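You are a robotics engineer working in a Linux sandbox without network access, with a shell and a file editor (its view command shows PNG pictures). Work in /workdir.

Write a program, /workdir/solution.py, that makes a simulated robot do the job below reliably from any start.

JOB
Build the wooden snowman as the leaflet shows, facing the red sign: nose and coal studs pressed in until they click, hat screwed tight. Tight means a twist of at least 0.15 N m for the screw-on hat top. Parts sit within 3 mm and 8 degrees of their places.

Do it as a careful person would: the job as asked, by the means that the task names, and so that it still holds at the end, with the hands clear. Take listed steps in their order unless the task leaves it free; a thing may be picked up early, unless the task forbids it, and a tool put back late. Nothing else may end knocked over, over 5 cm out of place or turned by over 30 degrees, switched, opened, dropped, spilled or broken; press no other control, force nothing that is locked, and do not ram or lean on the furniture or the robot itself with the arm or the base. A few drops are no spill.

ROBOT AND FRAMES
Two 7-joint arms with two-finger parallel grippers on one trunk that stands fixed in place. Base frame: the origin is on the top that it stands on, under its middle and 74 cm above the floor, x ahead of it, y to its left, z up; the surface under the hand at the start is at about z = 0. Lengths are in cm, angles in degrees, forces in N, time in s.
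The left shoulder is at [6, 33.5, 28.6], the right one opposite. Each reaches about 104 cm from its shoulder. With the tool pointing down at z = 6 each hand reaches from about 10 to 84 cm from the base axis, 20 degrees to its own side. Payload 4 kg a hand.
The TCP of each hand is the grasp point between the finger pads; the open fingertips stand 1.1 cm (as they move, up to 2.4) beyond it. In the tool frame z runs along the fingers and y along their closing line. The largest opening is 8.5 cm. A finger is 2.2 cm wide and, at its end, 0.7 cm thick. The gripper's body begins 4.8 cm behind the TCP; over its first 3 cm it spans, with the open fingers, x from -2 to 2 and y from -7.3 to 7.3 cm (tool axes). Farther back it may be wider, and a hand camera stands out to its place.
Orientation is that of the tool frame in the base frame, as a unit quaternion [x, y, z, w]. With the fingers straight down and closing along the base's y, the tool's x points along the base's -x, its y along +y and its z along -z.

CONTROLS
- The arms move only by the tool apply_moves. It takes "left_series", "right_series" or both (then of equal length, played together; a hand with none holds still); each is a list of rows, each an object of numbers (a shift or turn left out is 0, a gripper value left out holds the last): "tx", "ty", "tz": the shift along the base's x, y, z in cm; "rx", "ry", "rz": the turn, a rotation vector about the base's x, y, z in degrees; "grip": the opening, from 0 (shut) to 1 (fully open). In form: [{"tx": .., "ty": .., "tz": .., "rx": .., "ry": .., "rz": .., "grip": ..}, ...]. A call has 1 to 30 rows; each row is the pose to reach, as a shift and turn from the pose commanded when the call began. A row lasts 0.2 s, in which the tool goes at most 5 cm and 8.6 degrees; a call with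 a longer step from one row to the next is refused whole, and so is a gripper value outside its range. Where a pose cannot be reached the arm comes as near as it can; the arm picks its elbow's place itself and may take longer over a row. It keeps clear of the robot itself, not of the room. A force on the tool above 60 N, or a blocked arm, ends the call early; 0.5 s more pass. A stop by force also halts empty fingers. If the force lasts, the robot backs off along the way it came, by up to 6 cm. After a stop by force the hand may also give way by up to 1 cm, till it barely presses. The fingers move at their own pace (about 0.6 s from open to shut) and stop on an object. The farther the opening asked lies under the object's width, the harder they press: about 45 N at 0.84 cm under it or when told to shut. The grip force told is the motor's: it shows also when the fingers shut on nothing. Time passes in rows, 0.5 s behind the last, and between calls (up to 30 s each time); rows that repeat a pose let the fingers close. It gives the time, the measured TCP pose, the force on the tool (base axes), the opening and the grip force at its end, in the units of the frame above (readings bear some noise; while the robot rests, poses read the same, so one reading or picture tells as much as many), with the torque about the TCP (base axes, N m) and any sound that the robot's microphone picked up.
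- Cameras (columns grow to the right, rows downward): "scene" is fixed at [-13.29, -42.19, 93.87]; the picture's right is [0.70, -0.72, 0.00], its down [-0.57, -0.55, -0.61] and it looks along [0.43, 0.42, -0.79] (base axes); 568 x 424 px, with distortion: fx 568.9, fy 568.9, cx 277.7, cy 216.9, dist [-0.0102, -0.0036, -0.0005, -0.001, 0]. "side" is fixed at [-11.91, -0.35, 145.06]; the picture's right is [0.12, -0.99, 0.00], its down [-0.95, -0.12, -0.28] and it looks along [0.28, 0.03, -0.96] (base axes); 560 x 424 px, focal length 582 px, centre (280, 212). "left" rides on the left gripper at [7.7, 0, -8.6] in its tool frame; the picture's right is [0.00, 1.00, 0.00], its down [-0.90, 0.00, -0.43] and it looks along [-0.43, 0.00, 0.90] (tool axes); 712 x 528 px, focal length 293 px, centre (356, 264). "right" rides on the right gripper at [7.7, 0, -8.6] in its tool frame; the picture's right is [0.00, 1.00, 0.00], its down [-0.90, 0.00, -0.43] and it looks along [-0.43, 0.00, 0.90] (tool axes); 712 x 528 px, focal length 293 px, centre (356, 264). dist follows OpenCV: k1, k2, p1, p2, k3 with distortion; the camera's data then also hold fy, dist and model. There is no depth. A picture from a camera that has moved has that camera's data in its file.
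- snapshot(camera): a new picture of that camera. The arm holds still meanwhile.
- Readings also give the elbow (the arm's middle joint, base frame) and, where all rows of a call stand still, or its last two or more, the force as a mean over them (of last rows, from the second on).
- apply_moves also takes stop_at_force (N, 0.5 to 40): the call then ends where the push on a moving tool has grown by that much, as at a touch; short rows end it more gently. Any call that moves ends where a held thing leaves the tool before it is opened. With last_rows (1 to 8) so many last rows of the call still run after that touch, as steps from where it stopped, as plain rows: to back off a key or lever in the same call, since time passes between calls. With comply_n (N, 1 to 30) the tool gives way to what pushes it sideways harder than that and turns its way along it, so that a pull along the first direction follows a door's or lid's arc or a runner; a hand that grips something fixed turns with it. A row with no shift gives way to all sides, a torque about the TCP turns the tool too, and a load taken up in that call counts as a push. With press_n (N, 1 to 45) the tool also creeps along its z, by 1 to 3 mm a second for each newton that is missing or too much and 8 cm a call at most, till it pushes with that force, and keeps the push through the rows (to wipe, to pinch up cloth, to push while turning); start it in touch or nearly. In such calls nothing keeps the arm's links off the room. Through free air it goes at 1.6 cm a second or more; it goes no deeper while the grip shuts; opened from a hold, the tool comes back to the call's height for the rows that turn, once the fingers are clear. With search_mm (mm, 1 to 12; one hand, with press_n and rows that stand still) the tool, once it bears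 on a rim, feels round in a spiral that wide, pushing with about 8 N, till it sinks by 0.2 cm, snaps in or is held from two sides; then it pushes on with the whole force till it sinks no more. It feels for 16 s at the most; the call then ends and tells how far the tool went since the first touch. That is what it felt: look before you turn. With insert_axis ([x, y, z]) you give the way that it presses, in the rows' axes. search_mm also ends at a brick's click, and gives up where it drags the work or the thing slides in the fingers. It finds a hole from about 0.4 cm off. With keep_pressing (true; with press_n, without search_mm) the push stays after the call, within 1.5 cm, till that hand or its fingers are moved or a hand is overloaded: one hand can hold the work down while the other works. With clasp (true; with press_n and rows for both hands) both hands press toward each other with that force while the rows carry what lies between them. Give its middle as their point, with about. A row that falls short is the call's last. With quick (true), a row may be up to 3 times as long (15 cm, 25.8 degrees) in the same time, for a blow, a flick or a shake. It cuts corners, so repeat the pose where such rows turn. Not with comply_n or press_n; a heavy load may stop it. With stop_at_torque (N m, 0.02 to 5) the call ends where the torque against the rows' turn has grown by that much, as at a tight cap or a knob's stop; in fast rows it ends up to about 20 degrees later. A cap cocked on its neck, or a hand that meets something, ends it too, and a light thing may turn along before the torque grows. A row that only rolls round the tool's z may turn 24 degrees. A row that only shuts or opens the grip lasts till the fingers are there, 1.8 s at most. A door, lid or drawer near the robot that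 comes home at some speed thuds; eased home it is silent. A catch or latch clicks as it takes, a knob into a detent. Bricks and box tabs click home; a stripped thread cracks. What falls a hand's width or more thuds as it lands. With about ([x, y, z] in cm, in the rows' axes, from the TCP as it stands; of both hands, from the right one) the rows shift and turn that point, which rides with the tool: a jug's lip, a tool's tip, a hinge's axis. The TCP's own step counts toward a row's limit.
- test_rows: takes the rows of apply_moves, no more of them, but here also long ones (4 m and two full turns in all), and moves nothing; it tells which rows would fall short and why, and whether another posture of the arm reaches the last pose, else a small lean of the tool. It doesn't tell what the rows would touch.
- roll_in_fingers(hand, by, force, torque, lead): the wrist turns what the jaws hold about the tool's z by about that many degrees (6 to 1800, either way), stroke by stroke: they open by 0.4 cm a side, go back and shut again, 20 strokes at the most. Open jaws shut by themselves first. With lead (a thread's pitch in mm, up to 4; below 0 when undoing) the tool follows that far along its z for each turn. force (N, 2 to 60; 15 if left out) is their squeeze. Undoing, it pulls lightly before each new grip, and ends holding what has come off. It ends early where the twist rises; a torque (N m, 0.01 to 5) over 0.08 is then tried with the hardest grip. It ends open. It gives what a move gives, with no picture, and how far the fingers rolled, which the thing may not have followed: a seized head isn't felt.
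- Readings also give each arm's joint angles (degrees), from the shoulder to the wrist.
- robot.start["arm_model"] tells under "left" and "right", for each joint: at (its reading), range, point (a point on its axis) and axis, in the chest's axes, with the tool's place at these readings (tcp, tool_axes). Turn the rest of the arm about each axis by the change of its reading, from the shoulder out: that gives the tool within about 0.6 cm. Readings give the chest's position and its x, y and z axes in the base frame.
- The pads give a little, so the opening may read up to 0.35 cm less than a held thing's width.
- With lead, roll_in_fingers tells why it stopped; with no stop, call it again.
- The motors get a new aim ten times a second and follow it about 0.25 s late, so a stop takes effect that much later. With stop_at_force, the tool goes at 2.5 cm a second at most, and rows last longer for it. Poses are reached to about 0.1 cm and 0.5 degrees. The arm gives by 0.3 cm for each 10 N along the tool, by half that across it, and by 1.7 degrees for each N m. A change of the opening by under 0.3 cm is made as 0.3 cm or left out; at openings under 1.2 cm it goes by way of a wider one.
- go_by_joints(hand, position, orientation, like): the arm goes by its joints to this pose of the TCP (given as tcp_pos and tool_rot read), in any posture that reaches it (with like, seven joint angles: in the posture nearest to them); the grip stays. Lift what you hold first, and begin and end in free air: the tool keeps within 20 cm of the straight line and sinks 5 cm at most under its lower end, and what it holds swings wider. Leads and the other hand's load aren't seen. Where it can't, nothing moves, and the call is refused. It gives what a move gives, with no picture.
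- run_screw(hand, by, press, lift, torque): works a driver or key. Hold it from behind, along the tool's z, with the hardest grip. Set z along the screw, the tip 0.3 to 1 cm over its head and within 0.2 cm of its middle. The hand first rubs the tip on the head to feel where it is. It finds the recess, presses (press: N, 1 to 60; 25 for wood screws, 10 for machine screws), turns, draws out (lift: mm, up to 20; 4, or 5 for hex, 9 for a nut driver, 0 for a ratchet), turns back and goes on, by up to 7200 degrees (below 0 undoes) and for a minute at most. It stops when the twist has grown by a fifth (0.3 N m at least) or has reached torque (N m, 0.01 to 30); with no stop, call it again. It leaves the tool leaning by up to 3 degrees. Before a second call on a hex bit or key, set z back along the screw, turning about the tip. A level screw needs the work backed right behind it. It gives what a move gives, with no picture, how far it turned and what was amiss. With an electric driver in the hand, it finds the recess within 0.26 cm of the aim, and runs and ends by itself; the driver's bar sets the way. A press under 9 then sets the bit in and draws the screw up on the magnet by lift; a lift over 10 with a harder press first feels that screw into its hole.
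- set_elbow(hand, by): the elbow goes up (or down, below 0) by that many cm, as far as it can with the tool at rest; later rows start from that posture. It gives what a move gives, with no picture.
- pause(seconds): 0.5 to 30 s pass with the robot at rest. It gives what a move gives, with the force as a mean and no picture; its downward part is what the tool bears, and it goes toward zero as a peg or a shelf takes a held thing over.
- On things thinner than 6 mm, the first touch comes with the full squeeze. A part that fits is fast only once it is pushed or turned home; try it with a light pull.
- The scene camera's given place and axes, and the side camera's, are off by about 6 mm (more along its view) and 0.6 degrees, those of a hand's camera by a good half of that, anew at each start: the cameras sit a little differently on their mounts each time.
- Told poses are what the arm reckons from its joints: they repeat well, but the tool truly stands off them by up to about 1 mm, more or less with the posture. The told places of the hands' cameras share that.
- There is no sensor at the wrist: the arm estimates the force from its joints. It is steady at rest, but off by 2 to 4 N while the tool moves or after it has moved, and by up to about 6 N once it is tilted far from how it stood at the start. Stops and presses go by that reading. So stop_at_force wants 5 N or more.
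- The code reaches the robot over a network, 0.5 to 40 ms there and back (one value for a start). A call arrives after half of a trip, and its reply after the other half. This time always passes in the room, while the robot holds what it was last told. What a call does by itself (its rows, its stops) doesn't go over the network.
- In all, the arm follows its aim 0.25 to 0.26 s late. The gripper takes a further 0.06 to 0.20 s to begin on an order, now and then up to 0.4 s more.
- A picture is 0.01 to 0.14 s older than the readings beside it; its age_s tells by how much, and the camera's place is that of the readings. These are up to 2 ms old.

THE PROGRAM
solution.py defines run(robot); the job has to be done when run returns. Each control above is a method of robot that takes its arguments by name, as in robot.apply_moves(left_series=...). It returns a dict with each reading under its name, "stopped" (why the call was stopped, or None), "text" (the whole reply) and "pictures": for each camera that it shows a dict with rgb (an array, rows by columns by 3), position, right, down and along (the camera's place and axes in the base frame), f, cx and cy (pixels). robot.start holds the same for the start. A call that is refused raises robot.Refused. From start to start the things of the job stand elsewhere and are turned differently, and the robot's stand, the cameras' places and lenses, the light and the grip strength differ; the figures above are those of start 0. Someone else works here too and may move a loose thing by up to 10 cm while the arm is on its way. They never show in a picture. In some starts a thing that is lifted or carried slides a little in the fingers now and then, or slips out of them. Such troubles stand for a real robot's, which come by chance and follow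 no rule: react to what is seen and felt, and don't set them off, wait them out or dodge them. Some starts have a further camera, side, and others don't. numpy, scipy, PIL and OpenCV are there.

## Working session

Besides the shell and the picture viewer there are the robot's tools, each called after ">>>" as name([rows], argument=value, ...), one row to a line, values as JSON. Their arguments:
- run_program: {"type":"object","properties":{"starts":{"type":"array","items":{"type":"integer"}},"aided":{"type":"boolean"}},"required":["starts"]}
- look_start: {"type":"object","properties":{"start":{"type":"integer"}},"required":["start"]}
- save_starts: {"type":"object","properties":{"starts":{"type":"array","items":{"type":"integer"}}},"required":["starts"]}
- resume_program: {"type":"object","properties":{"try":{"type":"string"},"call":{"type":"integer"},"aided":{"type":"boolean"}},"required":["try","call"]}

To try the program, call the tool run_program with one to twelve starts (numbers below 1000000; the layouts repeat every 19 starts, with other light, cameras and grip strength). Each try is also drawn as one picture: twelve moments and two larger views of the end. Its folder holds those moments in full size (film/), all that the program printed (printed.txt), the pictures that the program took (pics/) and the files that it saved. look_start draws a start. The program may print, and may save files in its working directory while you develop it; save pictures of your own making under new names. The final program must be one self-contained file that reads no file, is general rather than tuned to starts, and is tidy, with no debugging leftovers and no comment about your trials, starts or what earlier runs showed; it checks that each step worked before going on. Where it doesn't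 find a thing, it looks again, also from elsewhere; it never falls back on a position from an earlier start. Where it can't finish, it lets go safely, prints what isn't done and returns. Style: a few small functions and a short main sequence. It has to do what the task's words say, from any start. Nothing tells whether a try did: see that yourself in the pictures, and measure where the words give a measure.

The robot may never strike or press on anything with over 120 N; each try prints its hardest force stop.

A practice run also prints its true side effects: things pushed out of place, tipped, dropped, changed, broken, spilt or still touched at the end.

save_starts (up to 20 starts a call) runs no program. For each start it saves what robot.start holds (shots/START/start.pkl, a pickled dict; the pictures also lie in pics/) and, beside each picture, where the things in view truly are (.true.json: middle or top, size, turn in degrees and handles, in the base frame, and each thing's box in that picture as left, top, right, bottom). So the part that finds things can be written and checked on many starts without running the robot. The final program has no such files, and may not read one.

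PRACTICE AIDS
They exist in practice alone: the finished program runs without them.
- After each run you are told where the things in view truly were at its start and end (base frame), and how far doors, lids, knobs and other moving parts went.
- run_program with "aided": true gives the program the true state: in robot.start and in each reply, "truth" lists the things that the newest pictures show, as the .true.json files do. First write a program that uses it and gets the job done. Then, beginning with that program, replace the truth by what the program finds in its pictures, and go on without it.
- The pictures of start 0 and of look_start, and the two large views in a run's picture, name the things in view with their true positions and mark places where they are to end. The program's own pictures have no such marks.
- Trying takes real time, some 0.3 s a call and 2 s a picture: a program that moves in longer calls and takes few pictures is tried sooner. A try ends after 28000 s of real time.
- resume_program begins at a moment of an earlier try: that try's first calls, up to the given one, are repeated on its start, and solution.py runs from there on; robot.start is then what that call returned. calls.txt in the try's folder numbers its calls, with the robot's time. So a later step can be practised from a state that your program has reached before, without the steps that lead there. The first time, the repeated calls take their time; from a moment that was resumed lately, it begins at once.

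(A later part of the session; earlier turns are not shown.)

```bash
cd /workdir/src; cat b_robot.py g_plan.py
```

```text
# ---------------------------------------------------------------- the robot's build

SIDE = dict(left=1, right=-1)
UPPER_ARM, FOREARM, HAND = 42.1, 31.4, 31.0
JOINT_LIMITS = np.array([125, 100, 175, 145, 175, 117, 175])
JOINT_EFFORT = np.array([1.5, 1.5, 1, 1, 1.2, 1.5, 0.5])
OPEN, PAD = 8.5, 1.1
CAMERA = np.array([7.685, 0, -8.607])
TRUNK = np.vstack(
    [[[0, 0, 1.5, 5.6], [0, 0, 6, 4.8]], chain([-0.5, 0, 10], [-18, 0, 83], 2.3)]
    + [chain([-11, y, 9.4], [6.3, y, 9.4], 1.2) for y in (-1.6, 0, 1.6)]
    + [chain([6, y, 0], [6, y, 28.6], 5.1, 3) for y in (-33, 33)])
HAND_BODY = np.array([[0, 0, -1, 3.7], [0, 3.5, -6, 4], [0, -3.5, -6, 4], [6, 0, -12, 5]], float)


def shoulder(hand):
    return np.array([6, 33 * SIDE[hand], 28.6])


def fingertip(width):
    """How far the fingertips stand beyond the TCP at this opening."""
    return np.sqrt(5.715 ** 2 - (width / 2 - 0.49) ** 2) - 3.25


def hand_boxes(width):
    """Rounded boxes (middle, half size, radius) in the tool frame, the four of the fingertips first."""
    tip, half = fingertip(width), width / 2
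    out = max(6.2, half + 3.1)
    link = (half + 3.1 + out) / 4
    finger = [(0, half + .38, tip - 1.9, PAD, .38, 1.9, 0), (0, half + 1.05, tip - 2.2, 1, .35, 1.6, 0),
              (0, half + 1.7, tip - 4.35, 1.7, 1.4, .95, 0),
              (0, link + half / 2 + .15, tip - 5.9, 2, link - half / 2 - .15, .9, 0)]
    body = [(0, 0, -7.2, 2, out, 2.4, 0), (0, 0, -18, 0, 0, 7, 3.9), (8.1, 0, -9.6, .6, .4, .6, 1.1),
            (5.4, 0, -11, 1.5, 0, .4, .5), (5.8, 0, -14.6, 1.2, 3.5, .5, 1.2),
            (-4.2, 0, -9.85, 1.1, 1.6, 1.85, 0), (0, 0, -HAND, 0, 0, 0, 6)]
    return np.array([(x, side * y, *rest) for x, y, *rest in finger for side in (1, -1)] + body, float)


def hand_gaps(tools, width, spheres):
    """For each tool pose and box: the room to the spheres, and the height over the table."""
    boxes, axes, place = hand_boxes(width), tools[:, :3, :3], tools[:, :3, 3]
    height = axes[:, 2] @ boxes[:, :3].T + place[:, 2:] - abs(axes[:, 2]) @ boxes[:, 3:6].T - boxes[:, 6]
    local = (spheres[:, :3] - place[:, None]) @ axes
    near = (abs(local - [2, 0, -17]) - spheres[:, 3:] < [11.5, 10.5, 23]).all(-1)
    tool, sphere = np.nonzero(near)
    outside = np.maximum(abs(local[near][:, None] - boxes[:, :3]) - boxes[:, 3:6], 0)
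    room = np.full(height.shape, 3.0)
    np.minimum.at(room, tool, norm(outside, axis=-1) - spheres[sphere, 3:] - boxes[:, 6])
    return room, height


def link_gap(a, b, spheres):
    """The room between each line from a to b and the spheres."""
    line, offset = (b - a)[..., None, :], spheres[:, :3] - a[..., None, :]
    along = np.clip((offset * line).sum(-1) / (line * line).sum(-1), 0, 1)
    return (norm(offset - along[..., None] * line, axis=-1) - spheres[:, 3]).min(-1)


def arm_gap(hand, tools, elbow, wrist, spheres):
    """The room that the upper arm and the forearm have, also from the hand."""
    top = np.broadcast_to(shoulder(hand), elbow.shape)
    spheres = spheres[(spheres[:, 2] + spheres[:, 3] > 9) & (norm(spheres[:, :2] - shoulder(hand)[:2], axis=1) > 1)]
    spheres = spheres[np.unique(spheres[:, :3] // 2, axis=0, return_index=True)[1]]
    gaps = [link_gap(top, elbow, spheres) - 6.5, link_gap(elbow, wrist, spheres) - 6, elbow[..., 2] - 12]
    for x, z, radius in ((0, -3, 6), (5, -12, 6)):
        offset = tools[..., :3, :] @ [x, 0, z, 1] - top
        along = np.clip((offset * (elbow - top)).sum(-1, keepdims=True) / UPPER_ARM ** 2, 0, 1)
        gaps.append(norm(offset - along * (elbow - top), axis=-1) - radius - 5)
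    return np.min(gaps, axis=0)


def euler_zyz(axes, flip):
    sign = np.where(flip, -1.0, 1.0)
    return np.degrees(np.stack([np.arctan2(sign * axes[..., 1, 2], sign * axes[..., 0, 2]),
                                sign * np.arccos(np.clip(axes[..., 2, 2], -1, 1)),
                                np.arctan2(sign * axes[..., 2, 1], -sign * axes[..., 2, 0])], -1))


def joint_signs(hand):
    return np.array([-1, 0, 1, 0, 1, 0, 1]) * SIDE[hand] + [0, 1, 0, 1, 0, 1, 0]


def posture(hand, tools, swivel, flip):
    """Joint angles, elbow and wrist for tool poses, the elbow swung that far from its highest place."""
    axes = tools[..., :3, :3]
    wrist = tools[..., :3, 3] - HAND * axes[..., 2]
    reach = norm(wrist - shoulder(hand), axis=-1, keepdims=True)
    out = (wrist - shoulder(hand)) / reach
    cosine = np.clip((UPPER_ARM ** 2 + reach ** 2 - FOREARM ** 2) / (2 * UPPER_ARM * reach), -1, .9999)
    up, swivel = unit(Z - out[..., 2:] * out), np.radians(swivel)
    upper = cosine * out + np.sqrt(1 - cosine ** 2) * (np.cos(swivel) * up + np.sin(swivel) * np.cross(out, up))
    elbow = shoulder(hand) + UPPER_ARM * upper
    fore = unit(wrist - elbow)
    hinge = unit(np.cross(upper, fore))
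    first = np.stack([np.cross(hinge, upper), hinge, upper], -1)
    second = np.stack([np.cross(hinge, fore), hinge, fore], -2)
    bend = np.degrees(np.arccos(np.clip((upper * fore).sum(-1, keepdims=True), -1, 1)))
    joints = [euler_zyz(first, first[..., 2, 0] > 0), bend, euler_zyz(second @ axes * [-1, -1, 1], flip)]
    return np.concatenate(joints, -1) * joint_signs(hand), elbow, wrist


def forward(hand, joints):
    """Tool pose, elbow and wrist at these joint angles."""
    q = np.moveaxis(joints * joint_signs(hand), -1, 0)
    elbow = shift(shoulder(hand)) @ turn(Z, q[0]) @ turn(Y, q[1]) @ turn(Z, q[2]) @ shift(0, 0, UPPER_ARM)
    wrist = elbow @ turn(Y, q[3]) @ shift(0, 0, FOREARM)
    tool = wrist @ turn(Z, q[4]) @ turn(Y, q[5]) @ turn(Z, q[6] + 180) @ shift(0, 0, HAND)
    return tool, elbow[..., :3, 3], wrist[..., :3, 3]


def joint_margin(joints):
    """About how many degrees a posture is from a joint's end or a stretched elbow."""
    return np.minimum(((JOINT_LIMITS - abs(joints)) * [2, 1, 9, 2.5, 1, 1.5, 1]).min(-1), joints[..., 3] - 22)


def best_postures(hand, paths, spheres, near):
    """For each path of tool poses: its best posture's merit (below 0: none) and first joint angles."""
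    merit, start = np.full(len(paths), -1.0), np.zeros((len(paths), 7))
    for swivel in (0, -15, 15, -30, 30, -45, 45, -60, 60):
        room = None
        for flip in (False, True):
            joints, elbow, wrist = posture(hand, paths, swivel, flip)
            margin = np.minimum(joint_margin(joints), 2 * (abs(joints[..., 5]) - 8)).min(1)
            margin = np.minimum(margin, 90 - abs(np.diff(joints[..., 4:], axis=1)).max((1, 2)))
            effort = 0.1 * abs(swivel) + 0.02 * abs(joints[:, 0] - near) @ JOINT_EFFORT
            if not ((margin > 5) & (1 - effort / 50 > merit)).any():
                continue
            room = arm_gap(hand, paths, elbow, wrist, spheres).min(1) if room is None else room
            margin = np.minimum(margin, 6 * room)
            value = np.where(margin > 5, np.maximum(np.minimum(margin, 25) / 25 - effort / 50, 0.01), -1)
            better = value > merit
            merit[better], start[better] = value[better], joints[better, 0]
    return merit, start


def nearest_posture(hand, tool, near):
    """The joint angles for a tool pose that are most like the given ones; None if it is out of reach."""
    swivels = np.arange(-100, 101, 5.0)[:, None]
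    tools = np.broadcast_to(tool, (len(swivels), 4, 4))
    joints = np.vstack([posture(hand, tools, swivels, flip)[0] for flip in (False, True)])
    twin = joints * [1, -1, 1, 1, 1, 1, 1] - np.sign(joints) * [180, 0, 180, 0, 0, 0, 0]
    joints = np.vstack([joints, twin])
    joints = joints[joint_margin(joints) > -5]
    return joints[np.argmin((joints - near) ** 2 @ JOINT_EFFORT)] if len(joints) else None


# ---------------------------------------------------------------- planning moves

Way = namedtuple('Way', 'value arm index path joints')
# Where a part is to go, from what way off, whether its roll is free, and whether the other hand needs room there.
Goal = namedtuple('Goal', 'pose way any_roll helped', defaults=[False])
ROLLS = turn(Z, np.arange(0, 360, 7.5))
VIEWS = np.concatenate([ROLLS[::2] @ lean(0, tilt) for tilt in range(-90, 60, 15)])
# Where a point may show to a hand's camera: ahead, between the open fingers, or to a side; and what each costs.
SIGHTS, SIGHT_COSTS = unit([[-.2, 0, 1], [-.62, 0, 1], [-.25, .7, 1], [-.25, -.7, 1]]), np.array([0, .15, .3, .3])
HOVER, LIFT = 8.0, 3.5
SPARE, LOOSE = 1.4, 0.8


def parking(arm):
    pose = shift(10, 62 * SIDE[arm.hand], 38) @ lean(-90 * SIDE[arm.hand], 0)
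    return pose, posture(arm.hand, pose, 0, False)[0]


def is_parked(arm):
    return norm(arm.pose[:3, 3] - parking(arm)[0][:3, 3]) < 2


def approach(tools, way):
    """Straight paths that end at these tool poses and begin that far away."""
    shares = np.linspace(1, 0, min(int(norm(way, axis=-1).max() / 1.2), 8) + 2)
    return shift(shares[:, None] * np.reshape(way, (-1, 1, 3))) @ tools[:, None]


def rate(cell, arm, paths, widths, skip=()):
    """For each path of tool poses: how roomy and easy it is (up to 1; below 0: impossible), and its first posture."""
    spheres = cell.obstacles(arm, skip, planning=True)
    near = spheres[norm(spheres[:, :3] - paths[:, -1, :3, 3].mean(0), axis=1) - spheres[:, 3] < 55]
    merit, joints = np.ones(len(paths)), np.zeros((len(paths), 7))
    for tools in paths.swapaxes(0, 1)[::-1]:
        for width in widths:
            able = merit > 0
            room, height = hand_gaps(tools[able], width, near)
            tips, rest = room[:, :4].min(1), np.minimum(room, height)[:, 4:].min(1)
            clear = (tips > 0.08) & (rest > 0.15) & (height.min(1) > 0.08)
            value = 0.4 * np.minimum(tips / 0.8, 1) + 0.6 * np.minimum(rest / 1.8, 1)
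            merit[able] = np.minimum(merit[able], np.where(clear, value, -1))
    able = merit > 0
    if able.any():
        few = np.unique(np.linspace(0, paths.shape[1] - 1, 4).round().astype(int))
        ease, joints[able] = best_postures(arm.hand, paths[able][:, few], spheres, arm.joints)
        merit[able] = np.where(ease > 0, (merit[able] + ease) / 2, -1)
    return merit, joints


def crossing(cell, arm, tools):
    """The cost of reaching across the table, and past the other arm while that is at work."""
    wrists, other = tools[:, :3] @ [0, 0, -HAND, 1], cell.other(arm)
    cost = 0.005 * np.maximum(-SIDE[arm.hand] * heading((wrists - shoulder(arm.hand)).T) - 45, 0)
    past = SIDE[arm.hand] * (apply(other.pose, -HAND * Z)[1] - wrists[:, 1]) + 25
    return cost + 0.025 * np.maximum(past, 0) * cell.is_busy(other)


def pick_best(cell, arm, paths, merit, joints, costs):
    value = merit - costs - crossing(cell, arm, paths[:, -1]) - 0.07 * is_parked(arm)
    value = value + cell.chance.normal(0, 0.015 + cell.daring, len(merit))
    index = np.argmax(np.where(merit > 0, value, -np.inf))
    return [Way(value[index], arm, index, paths[index], joints[index])] if merit[index] > 0 else []


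def best_of(ways):
    return max(ways, key=lambda way: way.value, default=None)


def best_way(cell, paths, widths, skip=(), costs=0, arms=None):
    """The best arm and path among these; None if none is possible."""
    return best_of([way for arm in arms or cell.arms
                    for way in pick_best(cell, arm, paths, *rate(cell, arm, paths, widths, skip), costs)])


def grips(name, pose, hold, tilt):
    """Tool poses in a part's frame, all round its axis; the first comes from above, its fingertips off the ground."""
    yaw, plumb = heading(-pose[2, :2] * np.sign(tilt + 0.1)), angle(pose[:3, 2], Z)
    tilt = np.sign(tilt) * plumb if abs(abs(tilt) - plumb) < 8 else tilt
    tool = pose @ shift(0, 0, hold.height) @ lean(yaw, tilt)
    spare, side, down = tool[2, 3] - max(lowest(name, pose), 0) - hold.ledge - 0.13, abs(tool[2, 0]), -tool[2, 2]
    if down < 0.3:
        return None
    edge = PAD if side < 0.05 else np.clip((spare - hold.depth * down) / side, min(spare / (side + down), PAD), PAD)
    depth = min(hold.depth, (spare - edge * side) / down)
    if min(edge, depth) < 0.18:
        return None
    return ROLLS @ inv(pose) @ tool @ shift(np.sign(tool[2, 0]) * (PAD - edge), 0, depth - fingertip(hold.width))


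def lift_of(part):
    """The way that a part is lifted: out of its hole, or straight up."""
    return LIFT * (part.pose[:3, 2] if isinstance(part.base, Thing) else Z)


def delivering(cell, arm, tools, goal):
    """The paths on which these tool poses bring a part to its goal, and their costs."""
    barring = np.maximum(SIDE[arm.hand] * tools[:, 1, 2] - 0.15, 0)
    return approach(tools, goal.way), crossing(cell, arm, tools) + 2 * barring * goal.helped


def delivery_merit(cell, arm, around, goal, hold, skip):
    """How well an arm can bring a part to its goal with each of these grips; below 0: not at all."""
    paths, costs = delivering(cell, arm, goal.pose @ around, goal)
    merit = rate(cell, arm, paths, (hold.width, hold.width + LOOSE), skip)[0]
    return np.where((merit > 0) & (costs < 0.7), np.maximum(merit - costs, 0.01), -1)


def plan_transfer(cell, part, goal, holds):
    """How to take a part so that it can be brought to a goal: the way to it, the grip and the hold."""
    name, pose, lift, best, cost = part.name, part.pose, lift_of(part), None, 0
    for hold, tilt in [(hold, tilt) for hold in holds for tilt in hold.tilts]:
        around = grips(name, pose, hold, tilt)
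        if around is None or best and best[0].value > 0.9 - cost:
            continue
        level = abs((pose @ around)[:, 2, 1]) < 0.15
        tools, widths = pose @ around[level], (hold.width, min(hold.width + SPARE, OPEN))
        paths = np.concatenate([approach(tools, -HOVER * tools[:, :3, 2]), approach(tools, lift)[:, ::-1]], 1)
        for arm in cell.arms if level.any() else ():
            merit, joints = rate(cell, arm, paths, widths, [name])
            if merit.max() > 0:
                ends = delivery_merit(cell, arm, around, goal, hold, [name])
                merit = np.minimum(merit, ends.max() if goal.any_roll else ends[level])
            for found in pick_best(cell, arm, paths, merit, joints, cost):
                if best is None or found.value > best[0].value:
                    best = found, around[level][found.index], hold
        cost += 0.08 * (best is not None)
    return best


def clearance(cell, arm, spheres, postures):
    """The room that the arm, the hand and its load have in each posture, and where TCP and wrist are."""
    tools, elbow, wrist = forward(arm.hand, postures)
    room, load = np.minimum(*hand_gaps(tools, arm.width, spheres)).min(1), cell.load(arm)
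    room = np.minimum(room, arm_gap(arm.hand, tools, elbow, wrist, spheres) + 1)
    if load:
        body = placed(load.local, BODIES[kind(load.name)])
        centres = carried(tools, body[:, :3])
        room = np.minimum(room, (centres[..., 2] - body[:, 3]).min(1))
        for i, part in enumerate(centres):
            near = spheres[norm(spheres[:, :3] - part[0], axis=1) - spheres[:, 3] < 20]
            gaps = norm(part[:, None] - near[:, :3], axis=-1) - near[:, 3] - body[:, 3:]
            room[i] = gaps.min(initial=room[i])
    return room, np.c_[tools[:, :3, 3], wrist / 3]


def between(corners, degrees):
    legs = [np.linspace(a, b, int((abs(b - a) * JOINT_EFFORT).max() / degrees) + 2)[1:]
            for a, b in zip(corners, corners[1:]) if abs(b - a).max() > 0.5]
    return np.vstack([corners[:1]] + legs)


def displaced(hand, joints, way, back=0):
    """The posture with the tool shifted and drawn back, as far as the arm gets."""
    for share in (1, 0.7, 0.4):
        pose = shift(share * way) @ forward(hand, joints)[0] @ shift(0, 0, -share * back)
        found = nearest_posture(hand, pose, joints) if norm(way) + back else None
        if found is not None and joint_margin(found) > 0:
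            return found
    return joints


def arches(cell, arm, ends):
    """Ever higher ways between two postures; with a load, side steps are tried before more height."""
    places = forward(arm.hand, ends)[0][:, :3, 3]
    for height, attempt in itertools.product(range(3, 39, 5), range(8 if cell.load(arm) else 2)):
        tops = [displaced(arm.hand, end, max(height - place[2], 0) * Z, cell.chance.uniform(0, 6) * (attempt > 0))
                for end, place in zip(ends, places)]
        middle = np.mean(tops, axis=0)
        aside = forward(arm.hand, np.array(tops))[0][:, :3, 3].mean(0) + cell.chance.normal(0, [11, 11, 2])
        middle = displaced(arm.hand, middle, (aside - forward(arm.hand, middle)[0][:3, 3]) * (attempt > 0))
        yield [ends[0], tops[0], middle, tops[1], ends[1]]


def grown_way(cell, arm, ends, is_free):
    """A way between two postures, by growing a tree of free moves from either end till they meet."""
    trees = [[ends[0]]], [[ends[1]]]
    for attempt in range(400):
        order = trees[::1 if attempt % 2 else -1]
        target = order[0][cell.chance.integers(len(order[0]))][-1] + cell.chance.normal(0, 6, 7)
        target = displaced(arm.hand, target, cell.chance.normal(0, 10, 3) + 4 * Z, cell.chance.uniform(0, 8))
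        tips = []
        for tree in order:
            branch = min(tree, key=lambda branch: abs(branch[-1] - target) @ JOINT_EFFORT)
            line = between([branch[-1], target], 2.5)
            reached = np.cumprod(is_free(line)).sum()
            tips.append(branch + [line[max(reached - 1, 0)]])
            tree += tips[-1:] * int(reached > 2)
            met, target = reached == len(line), tips[-1][-1]
        if met:
            first, last = tips[::1 if attempt % 2 else -1]
            return first + last[-2::-1]
    raise Trouble(f'there is no free way for the {arm.hand} arm')


def route(cell, arm, joints):
    """Postures that lead to these joint angles clear of everything; near both ends the room may be less."""
    start, spheres = nearest_posture(arm.hand, arm.pose, arm.joints), cell.obstacles(arm)
    ends = np.array([arm.joints if start is None else start, joints])
    rooms, places = clearance(cell, arm, spheres, ends)

    def is_free(postures, wanted=1.2):
        room, where = clearance(cell, arm, spheres, postures)
        needed = np.minimum((rooms + 0.1 * norm(where[:, None] - places, axis=-1)).min(1) - 0.2, wanted)
        return (room > needed) & (joint_margin(postures) > min(joint_margin(ends[0]), -4) - 1)

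    for corners in arches(cell, arm, ends):
        if is_free(between(corners, 2.5), 1.8).all():
            return corners
    log('   tree search')  # DEBUG
    corners, short = grown_way(cell, arm, ends, is_free), []
    while corners:
        farthest = next((i for i in range(len(corners) - 1, 1, -1) if is_free(between(corners[:i + 1:i], 2.5)).all()), 1)
        short, corners = short + corners[:1], corners[farthest:]
    return short


def drive(cell, arm, corners):
    """Follows a route in hops, short ones with a load."""
    for joints in between(corners, 20 if cell.load(arm) else 55)[1:]:
        arm.hop(forward(arm.hand, joints)[0], joints)


def park(cell, arm):
    """Takes an arm out of the way; if the other one bars its way, that one goes first."""
    if is_parked(arm):
        return
    try:
        corners = route(cell, arm, parking(arm)[1])
    except Trouble:
        drive(cell, cell.other(arm), route(cell, cell.other(arm), parking(cell.other(arm))[1]))
        corners = route(cell, arm, parking(arm)[1])
    drive(cell, arm, corners)


def reach(cell, way, width, purpose):
    """Brings an arm to the start of a way, the other one parked, and notes where it will go and how it gets out."""
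    if way is None:
        raise Trouble(f'there is no way {purpose}')
    arm, empty = way.arm, cell.load(way.arm) is None
    if not cell.is_busy(cell.other(arm)):
        park(cell, cell.other(arm))
    if empty:
        arm.fingers(min(width, arm.width))
    drive(cell, arm, route(cell, arm, way.joints))
    if norm(arm.pose[:3, 3] - way.path[0, :3, 3]) > 0.5:
        arm.move(way.path[0])
    if empty:
        arm.fingers(width)
    ahead = [nearest_posture(arm.hand, tool, arm.joints) for tool in way.path[[len(way.path) // 2, -1]]]
    arm.way_out, arm.course = (way.path[0, :3, 3], width), [joints for joints in ahead if joints is not None]
    return arm


def back_out(cell, arm):
    """Withdraws a hand the way that it came, opened unless it carries something. A load that sticks is let go."""
    (place, width), arm.way_out, arm.course = arm.way_out or (None, 0), None, []
    arm.ease()
    if place is None or cell.load(arm) and any(arm.step(place - arm.pose[:3, 3], touch=9) for _ in range(2)):
        return
    if cell.load(arm):
        cell.eyes.forget(cell.load(arm).name)
    arm.fingers(max(width, arm.width))
    if norm(place - arm.pose[:3, 3]) > 0.5:
        arm.step(place - arm.pose[:3, 3], speed=8)


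def view(cell, point, directions, distance, arms=None):
    """Brings a free hand to where its camera sees a point from about one of these directions; returns its arm."""
    arms = arms or [arm for arm in cell.arms if not cell.is_busy(arm)]
    sights, turns = np.divmod(np.arange(len(SIGHTS) * len(VIEWS)), len(VIEWS))
    tools = shift(point) @ VIEWS[turns] @ shift(-CAMERA - distance * SIGHTS[sights])
    backs = unit(tools[:, :3] @ [*CAMERA, 1] - point)
    off = np.arccos(np.clip((backs @ unit(np.reshape(directions, (-1, 3))).T).max(1), -1, 1))
    spheres = cell.obstacles(arms[0], planning=True)
    spheres = spheres[norm(spheres[:, :3] - point, axis=1) - spheres[:, 3] < distance]
    hidden = sum((norm(point + far * backs[:, None] - spheres[:, :3], axis=-1) < spheres[:, 3]).any(1)
                 for far in np.geomspace(3.5, distance, 9))
    costs = 2 * off ** 2 + 0.2 * hidden + SIGHT_COSTS[sights]
    for tried in np.array_split(np.argsort(costs), 3):
        if way := best_way(cell, approach(tools[tried], Z / 2), [2, OPEN], costs=costs[tried], arms=arms):
            break
    arm = reach(cell, way, way and (OPEN if sights[tried[way.index]] == 1 else way.arm.width), 'to look there')
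    arm.way_out, arm.course = None, []
    return arm
```

```bash
cd /workdir/src; cat d_arm.py; cd ../dev; cat log.py rp.py t36.py t32.py
```

```text
# ---------------------------------------------------------------- one arm

class Arm:
    """Moves one arm from the pose that it reads, and raises Trouble where a move goes wrong."""

    def __init__(self, cell, hand):
        self.cell, self.robot, self.hand = cell, cell.robot, hand
        self.held_width = self.way_out = self.base = None
        self.course, self.attempts, self.leaning = [], 0, False
        self.bias = self.local = SAME
        self.miss = np.zeros(3)
        self.note(self.robot.start)

    @property
    def pose(self):
        return self.bias @ self.reading @ self.local

    def note(self, reply):
        def get(reading):
            return np.array(reply[f'{self.hand}_{reading}'])
        self.reply = reply
        self.reading = pose_of(get('tcp_pos'), Rotation.from_quat(get('tool_rot')).as_matrix())
        self.joints, self.width = get('joint angles'), float(get('gripper_width'))

    def read(self, reply):
        """Notes the readings of both arms, and whether a hand has lost its load."""
        for arm in self.cell.arms:
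            arm.note(reply)
        for arm in self.cell.arms:
            if arm.held_width is not None and arm.width < 0.6 * arm.held_width:
                arm.held_width = None
                raise Trouble('the part slipped out of the fingers')

    def rows(self, rows, **options):
        self.read(self.robot.apply_moves(**{f'{self.hand}_series': rows}, **options))

    def move(self, pose, speed=15, touch=None):
        """Goes straight to a pose, in cm a second. With touch (N) it tells whether it got there untouched.

        Rows count from the last order, so most of what the arm missed that by is not made up for again.
        """
        change = np.r_[pose[:3, 3] - self.pose[:3, 3] + 0.7 * self.miss, rotation_vector(pose @ inv(self.pose))]
        count = min(int(max(norm(change[:3]) / (0.2 * speed), norm(change[3:]) / 6)) + 1, 29)
        keys = 'tx', 'ty', 'tz', 'rx', 'ry', 'rz'
        rows = [dict(zip(keys, (change * min(i / count, 1)).tolist())) for i in range(1, count + 2)]
        self.miss = np.zeros(3)
        self.rows(rows, **({'stop_at_force': touch} if touch else {}))
        if touch and self.reply['stopped']:
            return False
        self.check(pose)
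        self.miss = np.clip(self.pose[:3, 3] - pose[:3, 3], -0.12, 0.12)
        return True

    def step(self, way, **options):
        return self.move(shift(way) @ self.pose, **options)

    def hop(self, pose, joints):
        """Goes to a pose by the joints, to keep the posture that was planned."""
        quaternion, self.miss = Rotation.from_matrix(pose[:3, :3]).as_quat(), np.zeros(3)
        try:
            self.read(self.robot.go_by_joints(hand=self.hand, position=pose[:3, 3].tolist(),
                                              orientation=quaternion.tolist(), like=joints.tolist()))
            self.check(pose)
        except self.robot.Refused:
            self.move(pose)

    def check(self, pose):
        if self.reply['stopped']:
            raise Trouble(f'the {self.hand} arm was stopped: {self.reply["stopped"]}')
        if differ(self.pose, pose, 1.6, 5):
            raise Trouble(f'the {self.hand} arm fell short')

    def fingers(self, width):
        self.held_width = None
        if abs(min(width, OPEN) - self.width) > 0.25:
            self.rows([{'grip': min(width / OPEN, 1)}] * 2)

    def press(self, way, force, **options):
        self.rows([{}] * 3, press_n=force, insert_axis=unit(way).tolist(), **options)

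    def lean_on(self, force):
        """Presses straight down, and keeps that up till ease is called."""
        self.leaning = True
        self.press(-Z, force, keep_pressing=True)

    def ease(self):
        if self.leaning:
            self.leaning = False
            self.rows([{'tz': 1}, {'tz': 2}, {'tz': 2}])

    def roll(self, degrees, torque):
        """Screws what lies between the fingers in, and tells whether the twist rose to that torque."""
        self.held_width = None
        self.read(self.robot.roll_in_fingers(hand=self.hand, by=degrees, force=15, torque=torque, lead=PITCH))
        return 'torque asked' in (self.reply['stopped'] or '')


# ================================================================ DEV ONLY
import pickle, time, os
np.set_printoptions(precision=2, suppress=True, linewidth=220)
NAMES = {'snowman stand': 'stand', 'big snowball': 'big', 'middle snowball': 'middle', 'snowman head': 'head', 'knitted scarf ring': 'scarf', 'top hat brim': 'brim', 'twig arm': 'twig', 'little fir tree': 'tree', 'toy broom': 'broom', 'screw-on hat top': 'hat', 'carrot nose': 'nose', 'coal stud': 'stud', 'peg board': 'board', 'snowman leaflet': 'leaflet'}
MIDDLE = dict(stud=1, nose=1.8, twig=3.05, broom=4.4, tree=3.55, hat=1.2, brim=.55, scarf=.45, big=2.7, middle=2.25, head=1.85, stand=9.3, board=.9)
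def true_poses(truth):
    P = []
    for t in truth:
        n = NAMES.get(t['name'])
        if not n: continue
        c = np.array(t['centre'], float); a = t['yaw']
        if n in ('stand', 'big', 'middle', 'head'): T = shift(c[0], c[1], t['foot_top_z'][0]) @ turn(Z, a - 90)
        elif n == 'stud': T = shift(c) @ turn(Z, a + 180) @ turn(Y, 180 - t['tilt']) @ shift(0, 0, -1)
        elif n == 'nose': T = shift(c) @ turn(Z, a) @ turn(Y, t['tilt']) @ shift(0, 0, -1.8)
        elif n == 'leaflet': T = shift(c[0], c[1], 0) @ turn(Z, a) @ shift(0, -9.65, 0)
        else: T = shift(c[0], c[1], t['foot_top_z'][0]) @ turn(Z, a)
        P.append((n, T, t))
    return P
LOGFILE = 'log.txt'
def log(*a):
    open(LOGFILE, 'a').write(' '.join(str(x) for x in a) + '\n')
class Spy:
    def __init__(s, robot):
        s.robot, s.n, s.start, s.Refused, s.last = robot, 0, robot.start, robot.Refused, robot.start
    def __getattr__(s, name):
        def call(**kw):
            s.n += 1
            try: r = getattr(s.robot, name)(**kw)
            except s.Refused as e:
                log(f'[{s.n}] {name} REFUSED {e}'); raise
            s.last = r
            if name == 'snapshot': return r
            h = kw.get('hand') or ('left' if 'left_series' in kw else 'right'); g = lambda k: np.array(r[h + '_' + k])
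            opt = {k: v for k, v in kw.items() if k in ('stop_at_force', 'press_n', 'search_mm', 'by', 'stop_at_torque')}
            if 'like' in kw: opt = 'dq %d' % abs(g('joint angles') - kw['like']).max()
            ex = {k: v for k, v in r.items() if not k.startswith(('left_', 'right_', 'chest', 'left joints', 'right joints', 'stopped', 'stops so')) and k not in ('text', 'truth', 'pictures', 't')}
            log(f"[{s.n}] {r['t']:.0f}s", name[:5], h[0], g('tcp_pos'), 'F', g('contact_force'), 'w', g('gripper_width'), g('joint angles').round().astype(int), opt or '', ex or '', (r['stopped'] or '')[:90], 'REACH' if 'out of reach' in r['text'] else '')
            return r
        return call
def traced(f):
    def g(cell, *a, **k):
        log('>>', f.__name__, *[x for x in a if isinstance(x, str)])
        try: return f(cell, *a, **k)
        except Trouble as e:
            if not hasattr(e, 'told'): log('!!', f.__name__, e)
            e.told = 1; raise
    g.__name__ = f.__name__
    return g
for _n in 'survey search face inspect take put_down set_aside set_up fetch insert straighten click_in hold_stand screw_tight clear_away nudge'.split():
    if _n in globals(): globals()[_n] = traced(globals()[_n])
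_plan_transfer = plan_transfer
def plan_transfer(cell, part, goal, holds):
    t = time.process_time(); p = _plan_transfer(cell, part, goal, holds)
    log('   plan', part.name, part.pose[:3, 3], goal.pose[:3, 3], None if p is None else (p[0].arm.hand, round(float(p[0].value), 2), 'h', p[2].height, 'tilt %.0f' % angle(-p[1][:3, 2], Z), 'cam', 'low' if p[1][2, 0] < 0 else 'high'), '%.1fs' % (time.process_time() - t))
    return p
_reach = reach
def reach(cell, way, width, purpose):
    if way: log('   way', purpose, way.arm.hand, round(float(way.value), 2), 'z', way.path[-1][:3, 2], 'x', way.path[-1][:3, 0])
    return _reach(cell, way, width, purpose)
def state_of(cell):
    key = lambda b: getattr(b, 'hand', None) or getattr(b, 'name', None)
    return dict(things={n: (key(t.base), t.local) for n, t in cell.things.items()}, handled={n: key(t.base) for n, t in cell.eyes.kit.items()}, doubt=cell.eyes.doubt.astype(np.float32), clutter=cell.clutter, site=cell.site, fastened=set(cell.fastened), ghosts=dict(cell.ghosts), riders=dict(cell.eyes.riders),
                arms={a.hand: dict(local=a.local, bias=a.bias, held_width=a.held_width, way_out=a.way_out, course=a.course, attempts=a.attempts) for a in cell.arms}, lenses={l.name: dict(local=l.local, table=l.table, joints=l.joints) for l in cell.eyes.lenses.values()})
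def restore(cell, s):
    bases = {**{a.hand: a for a in cell.arms}, **cell.eyes.kit, None: None}; cell.things.clear()
    for n, b in s['handled'].items(): cell.eyes.kit[n].base = bases[b]
    for n, (b, local) in s['things'].items():
        t = cell.things[n] = cell.eyes.kit[n]; t.base, t.local = bases[b], local
    cell.eyes.doubt, cell.clutter, cell.site, cell.fastened = s['doubt'].astype(float), s['clutter'], s['site'], set(s['fastened'])
    cell.ghosts, cell.eyes.riders = s.get('ghosts', {}), s.get('riders', {})
    for a in cell.arms: a.__dict__.update(s['arms'][a.hand]); cell.eyes.lenses[a].__dict__.update(s['lenses'][a.hand])
def errors(cell, truth):
    E = {}
    for m, t in cell.things.items():
        C = [(apply(t.pose, MIDDLE[n] * Z) - tr['centre'], T, tr) for n, T, tr in true_poses(truth) if n == kind(m) and n in MIDDLE]
        if C:
            d, T, tr = min(C, key=lambda c: norm(c[0]))
            if norm(d) < 2.5 or kind(m) not in ('stud', 'twig') or len(C) > 1:
                E[m] = d, (heading(t.pose[:, 0]) - heading(T[:, 0]) + 180) % 360 - 180 if m in ('stand', *BALLS) else angle(t.pose[:3, 2], Z) - (180 - tr['tilt'] if kind(m) == 'stud' else tr['tilt'])
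    return E
_look = Eyes.look
OPS, DEPTH = [], [0]
def recorded(f):
    def g(s, *a, **k):
        if not DEPTH[0]: OPS.append((f.__name__, [('node', getattr(x, 'hand', None) or x.name) if isinstance(x, (Arm, Thing)) else x for x in a], k))
        DEPTH[0] += 1
        try: return f(s, *a, **k)
        finally: DEPTH[0] -= 1
    return g
for _n in 'put forget unsettle stir find orient swap'.split(): setattr(Eyes, _n, recorded(getattr(Eyes, _n)))
def spied_look(s, arm, *expected):
    cell = s.cell; before = state_of(cell); s.k = getattr(s, 'k', 0) + 1
    log(f'[{cell.robot.n + 1}] look {s.k}', arm.hand, *expected[:2])
    ops = OPS[:]; OPS.clear(); DEPTH[0] += 1
    try: _look(s, arm, *expected)
    finally:
        DEPTH[0] -= 1
        r = {**arm.reply, **cell.robot.last}
        if 'pictures' in r and arm.hand in r['pictures']:
            r['pictures'] = {arm.hand: {k: v for k, v in r['pictures'][arm.hand].items() if k != 'rgb'}}
            pickle.dump(dict(before=before, ops=ops, reply=r, hand=arm.hand, expected=expected, call=cell.robot.n), open('look_%03d.pkl' % s.k, 'wb'))
        if 'truth' in r:
            E = errors(cell, r['truth']); ref = E.get('stand', [0 * Z])[0]; out = []
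            for m, (d, a) in E.items():
                t = cell.things[m]; d = d - ref * (t.base is not None)
                if t.base in cell.arms or m in expected[:2] or norm(d) > .3 or abs(a) > 4 and (m not in BALLS or s.roll_doubt(t) < 15): out.append(f"{m}{'*' * (t.base in cell.arms)}{d}{a:.0f}")
            if out: log('     err', *out)
Eyes.look = spied_look
_run = run
_next_step, T0 = next_step, time.time()
def next_step(cell):
    if time.time() - T0 > 4500 and LOGFILE == 'log.txt': print('DEV TIME CAP'); return None
    return _next_step(cell)
def run(robot):
    t, w = time.process_time(), time.time()
    try: _run(Spy(robot))
    finally: log('cpu', time.process_time() - t, 'real', time.time() - w)
"""Replay of logged looks with the current source."""
import sys, glob, pickle, time, os, numpy as np
sys.path.insert(0, '/workdir/dev')
from PIL import Image
import vis
src = ''.join(open(f).read() + '\n' for f in sorted(glob.glob('/workdir/src/[a-z]_*.py'))) + open('/workdir/dev/log.py').read().split('_look = Eyes.look')[0]
SRC = f'/tmp/rp_src{os.getpid()}.py'; open(SRC, 'w').write(src); exec(compile(src, SRC, 'exec'))
log = print
def rundir(r): return r if '/' in r else glob.glob('/workdir/runs/' + r.replace(':', '_start'))[0]
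def load(run, k):
    d = pickle.load(open(rundir(run) + '/look_%03d.pkl' % k, 'rb'))
    f = sorted((x for x in glob.glob(rundir(run) + '/pics/*.png') if not os.path.basename(x).startswith('000')), key=lambda x: int(os.path.basename(x).split('_')[0]))[k - 1:]
    p = d['reply']['pictures'][d['hand']]; assert d['hand'] in f[0]
    d['file'] = f[0]; p['rgb'] = np.array(Image.open(f[0]).convert('RGB')); return d
class Tape:
    class Refused(Exception): pass
    def __init__(s, d): s.start = s.r = d['reply']; s.n = 0
    def snapshot(s, camera): return s.r
def cell_at(run, k):
    d = load(run, k); cell = Cell(Tape(d)); restore(cell, d['before']); return cell, d, cell.arms[d['hand'] == 'right']
def feed(cell, d):
    cell.robot.r = d['reply']
    for a in cell.arms: a.note(d['reply'])
    return cell.arms[d['hand'] == 'right']
def overlay(cell, pic, zoom=2, box=None, dots=True):
    im = cv2.resize((pic.image * pic.lens.table).clip(0, 255).astype(np.uint8), None, fx=zoom, fy=zoom, interpolation=cv2.INTER_CUBIC)
    pic.draw(cell)
    for k, p in enumerate(pic.patches[1:], 1):
        if p.thing is None or not dots: continue
        for q in pic.rim(k)[1]: cv2.circle(im, tuple((((q + .5) * zoom - .5) * 16).round().astype(int).tolist()), 12, (255, 0, 255), -1, cv2.LINE_AA, 4)
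    return im[box[1] * zoom:box[3] * zoom, box[0] * zoom:box[2] * zoom] if box else im
def around(pic, point, half):
    u, v = np.clip(pic.project(np.array(point))[0], half, [712 - half, 528 - half]).astype(int); return u - half, v - half, u + half, v + half
def tiles(ims, cols):
    ims = list(ims) + [ims[0] * 0] * (-len(ims) % cols)
    return np.vstack([np.hstack(ims[i:i + cols]) for i in range(0, len(ims), cols)])
if __name__ == '__main__':
    # rp.py run out thing half zoom cols looks...
    run, out, name, half, zoom, cols = sys.argv[1:7]; ims = []
    for k in map(int, sys.argv[7:]):
        cell, d, arm = cell_at(run, k); at = apply(cell.things[name].pose, MIDDLE.get(kind(name), 0) * Z) if name in cell.things else cell.seat(name)[:3, 3]
        pic = Picture(cell, arm, cell.eyes.lenses[arm]); cell.eyes.refine(pic, ("board", *PARTS))
        im = overlay(cell, pic, int(zoom), around(pic, at, int(half)) if int(half) else None).copy(); cv2.putText(im, str(k), (4, 18), 0, .6, (255, 255, 0), 2); ims.append(im)
    vis.save(out, tiles(ims, int(cols)))
import rp
from rp import *
# t36.py run name looks... : finder on these pictures against the truth
def lying_truth(t, name):
    c=np.array(t['centre']); return [shift(c)@turn(Z,t['yaw']+a)@turn(Y,t['tilt'])@shift(0,0,-MIDDLE[kind(name)]) for a in (0,90,180,270)]
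run,name=sys.argv[1:3]; ks=list(map(int,sys.argv[3:]))
rp.log=lambda *a:None
cell,d,arm=cell_at(run,ks[0])
for k in ks:
    d=load(run,k)
    try: cell.eyes.look(feed(cell,d))
    except Trouble as e: print(e)
pics=cell.eyes.pictures[-len(ks):]; cell.things.pop(name,None)
for p in pics: p.draw(cell)
for n,_,t in true_poses(d['reply']['truth']):
    if n==kind(name): print(t['centre'],t['yaw'],t['tilt'],[ '%.1f'%m for m in agreement(pics,sketch(name,0),np.array(lying_truth(t,name)),.05)])
for tilt in FALLS.get(kind(name),[0]):
    f=resting(cell,pics,name,tilt)
    if f.pose is not None: print(tilt,'%.2f'%f.merit,apply(f.pose,MIDDLE[kind(name)]*Z),f.pose[:3,2],['%.1f'%agreement(pics,[p],f.pose[None],.05)[0] for p in sketch(name,0)])
ims=[]
at=np.array([t['centre'] for n,_,t in true_poses(d['reply']['truth']) if n==kind(name)])
at=at[np.argmin(at[:,2])]
for p in pics[-2:]:
    b=around(p,at,50); row=[overlay(cell,p,3,b)]
    for piece in sketch(name,0): row.append(cv2.cvtColor(cv2.resize(p.like[piece.colour][b[1]:b[3],b[0]:b[2]],None,fx=3,fy=3),cv2.COLOR_GRAY2RGB))
    ims.append(np.hstack(row))
vis.save('/tmp/a.png',np.vstack(ims))
from rp import *
# t32.py run out x,y,z half zoom cols looks... : crops round a point
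run,out,p,half,zoom,cols=sys.argv[1:7]; at=np.array(eval(p),float); ims=[]
for k in map(int,sys.argv[7:]):
    cell,d,arm=cell_at(run,k); pic=Picture(cell,arm,cell.eyes.lenses[arm])
    im=overlay(cell,pic,int(zoom),around(pic,at,int(half))).copy(); cv2.putText(im,str(k),(4,18),0,.6,(255,255,0),2); ims.append(im)
vis.save(out,tiles(ims,int(cols)))
```

```bash
cd /workdir/runs/032_start423; grep -n -E '^\s*(\S+\s+)?(>>|!!)' log.txt | head -90
```

```text
1:>> search stand
2:>> survey
56:>> set_up stand
57:>> set_aside tree
59:>> take tree
72:>> put_down tree
85:>> set_up stand
86:>> set_aside stand
88:>> take stand
101:>> put_down stand
114:>> fetch big
115:>> face big
127:>> take big
142:>> insert big
188:>> face big
206:>> fetch middle
207:>> face middle
228:>> take middle
251:>> insert middle
293:>> face middle
307:>> fetch scarf
309:>> take scarf
323:!! take the part slipped out of the fingers
325:>> search scarf
346:>> fetch scarf
348:>> take scarf
363:>> insert scarf
405:>> fetch head
406:>> face head
419:>> take head
433:>> insert head
480:>> face head
493:>> fetch brim
495:>> take brim
508:>> insert brim
563:>> face big
580:>> fetch hat
582:>> take hat
605:>> insert hat
646:>> hold_stand
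658:>> screw_tight hat
670:>> hold_stand
686:!! screw_tight not where it should be: hat
689:>> fetch hat
691:>> set_aside hat
740:>> take hat
763:>> put_down hat
780:>> fetch hat
782:>> set_aside hat
797:>> take hat
810:>> put_down hat
830:>> fetch hat
832:>> take hat
845:>> insert hat
879:>> hold_stand
890:>> screw_tight hat
899:>> hold_stand
947:!! screw_tight not where it should be: tree, hat
948:>> fetch hat
950:>> set_aside hat
1000:>> take hat
1016:>> put_down hat
1033:>> fetch hat
1035:>> set_aside hat
1050:>> take hat
1063:>> put_down hat
1085:>> fetch hat
1087:>> take hat
1100:>> insert hat
1138:>> hold_stand
1159:>> screw_tight hat
1177:>> hold_stand
1216:>> fetch stud1
1219:>> take stud1
1236:>> insert stud1
1283:>> hold_stand
1301:>> click_in stud1
1328:>> fetch stud2
1330:>> set_aside stud2
1333:>> take stud2
1360:>> put_down stud2
1377:>> fetch stud2
1379:>> take stud2
1398:>> insert stud2
1438:>> hold_stand
1458:>> click_in stud2
1485:>> fetch nose
1487:>> set_aside nose
1490:>> take nose
1518:>> put_down nose
```

```bash
cd /workdir/runs/032_start423; sed -n '580,690p' log.txt | grep -v go_by | cut -c1-230
```

```text
>> fetch hat
   plan hat [ 54.9  -28.67  -0.  ] [32.05  6.89 18.27] ('right', 0.81, 'h', 1.6, 'tilt 0', 'cam', 'low') 0.4s
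>> take hat
   way to the hat right 0.81 z [ 0.  0. -1.] x [-0.26 -0.97 -0.  ]
[351] 670s apply r [ 54.92 -28.66  10.95] F [ 1.  -0.8 -0.2] w 4.25 [   6   37    1   94    0   50 -110]    
[352] look 66 right hat
     see hat * 1 0.76 0.09 48 0.88
     err hat[-0.1   0.13 -0.  ]0
[353] 671s apply r [ 55.   -28.74  10.  ] F [0.8 0.6 0.9] w 4.25 [   5   38    1   94    0   48 -109]    
[354] 675s apply r [ 55.01 -28.78   2.87] F [ 0.9 -0.3  0.7] w 4.25 [   4   45    0   97    1   38 -110] {'stop_at_force': 12}   
[355] 676s apply r [ 55.03 -28.73   2.9 ] F [1.3 0.1 1. ] w 4.25 [   4   45   -1   97    0   38 -110]    
[356] 677s apply r [ 55.03 -28.73   2.9 ] F [1.4 0.  1.2] w 2.81 [   4   45   -1   97    0   38 -110]    
[357] 678s apply r [ 54.98 -28.73   6.38] F [ 1.  -0.3 -0.2] w 2.81 [   4   41    0   96    0   43 -110]    
>> insert hat
   way to the place of the hat right 0.88 z [-0.01  0.   -1.  ] x [ 1.   -0.05 -0.01]
   way to look there left 0.73 z [-0. -1. -0.] x [-0. -0.  1.]
[374] look 67 left stand
     see stand * 1 0.96 0.00 171 0.96
     err stand[-0.04  0.02  0.02]-0 hat*[-0.17  0.07 -0.65]1
[375] look 68 right
     err hat*[-0.4   0.06 -0.61]4
[376] 708s apply r [32.48  6.91 22.91] F [ 0.7 -0.1  0.2] w 2.81 [ 53  28  -1  85  -3  69 -56]    
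[377] look 69 left stand
     see stand * 1 0.97 0.00 169 0.96
     err stand[-0.04  0.02  0.02]-0 hat*[-0.37  0.04 -0.56]-4
[378] look 70 right
     err hat*[-0.36  0.03 -0.53]-2
[379] 710s apply r [32.43  6.86 22.27] F [0.8 0.1 0.3] w 2.81 [ 52  29  -2  84  -4  69 -55]    
[380] look 71 left stand
     see stand * 1 0.97 0.00 169 0.95
     err stand[-0.04  0.02  0.02]-0 hat*[-0.45  0.08 -0.46]-5
[381] look 72 right
     err hat*[-0.42  0.1  -0.56]-5
[382] 712s apply r [32.42  6.83 21.77] F [ 1.4 -0.9 -0.3] w 2.81 [ 52  29  -2  85  -4  68 -55]    
[383] 713s apply r [32.51  6.73 21.06] F [ 0.5 -0.4 -0.5] w 2.81 [ 52  29  -2  86  -4  67 -55] {'stop_at_force': 8}   
[384] look 73 left
     err hat*[-0.38  0.06 -0.4 ]-4
   offset [0.02 0.1  0.8 ] 0.5
>> hold_stand
   way to hold the stand left -0.13 z [-0.13 -0.73 -0.67] x [-0.11 -0.66  0.74]
[385] 716s apply l [32.01 22.83 17.34] F [-0.8  0.1 -0.7] w 0.0 [-40  62  -1 125 129 -85   4]    
[388] 721s apply l [36.16 12.74  4.7 ] F [0.  0.3 0.4] w 0.0 [ -6  48  -3 127 110 -47  -8] {'stop_at_force': 8}   
[389] 722s apply l [36.12 12.74  4.18] F [-2.7  3.6 25.5] w 0.0 [ -7  50  -4 126 109 -47  -6] {'press_n': 25}   
[390] 744s roll_ r [32.33  6.94 20.75] F [ 0.   0.1 -0.5] w 0.76 [ 60  29  11  87 -11  67 -19] {'by': 360} {'heard': 'thud', 'fingers rolled': 150.0, 'strokes': 2} the grip shut on nothing 
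[391] 746s apply r [32.33  6.94 20.76] F [ 0.4 -0.4 -0.5] w 3.6 [ 60  29  11  87 -11  67 -19]    
[392] 747s apply r [32.1   6.73 23.92] F [ 1.  -0.6 -0.3] w 3.6 [ 60  27  11  84 -10  72 -20]    
[393] 748s apply l [36.1  12.73  5.2 ] F [-0.8 -0.4  0.2] w 0.0 [ -7  47  -3 127 110 -48  -8]    
[394] 749s apply l [36.7  15.72  7.44] F [-0.8 -0.9  0.8] w 0.0 [ -9  44   0 125 117 -52 -13]    
>> screw_tight hat
   way to the hat right 0.96 z [ 0.  0. -1.] x [0.15 0.99 0.  ]
[404] 768s apply r [32.09  6.93 26.19] F [ 0.3 -0.2 -0.4] w 4.21 [56 25 -1 83  0 72 25]    
>> hold_stand
   way to hold the stand left -0.28 z [-0.15 -0.85 -0.5 ] x [-0.09 -0.5   0.86]
[412] 785s apply l [33.33 14.62  4.48] F [-0.7  0.5 -0.6] w 0.0 [-17  57  -4 127 113 -56   3] {'stop_at_force': 8}   
[413] 786s apply l [33.33 14.64  3.9 ] F [-1.1  4.3 21.1] w 0.0 [-17  59  -4 126 113 -56   4] {'press_n': 25}   
[414] look 74 right hat
     see stand * 1 0.96 0.00 132 0.99
     see hat * 1 0.20 0.05 15 0.87
   locate hat 2.1 2.5 -1.9
     err hat[ 0.01  0.16 -0.05]0
!! screw_tight not where it should be: hat
[415] 788s apply l [33.33 14.58  4.85] F [-0.7 -0.2 -0.9] w 0.0 [-17  57  -4 127 113 -56   2]    
[416] 790s apply l [33.87 18.02  6.47] F [-0.1 -0.2 -0.9] w 0.0 [-20  54  -1 125 120 -60  -2]    
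>> fetch hat
   plan hat [40.78 17.57  1.28] [32.03  6.9  18.27] None 0.0s
```

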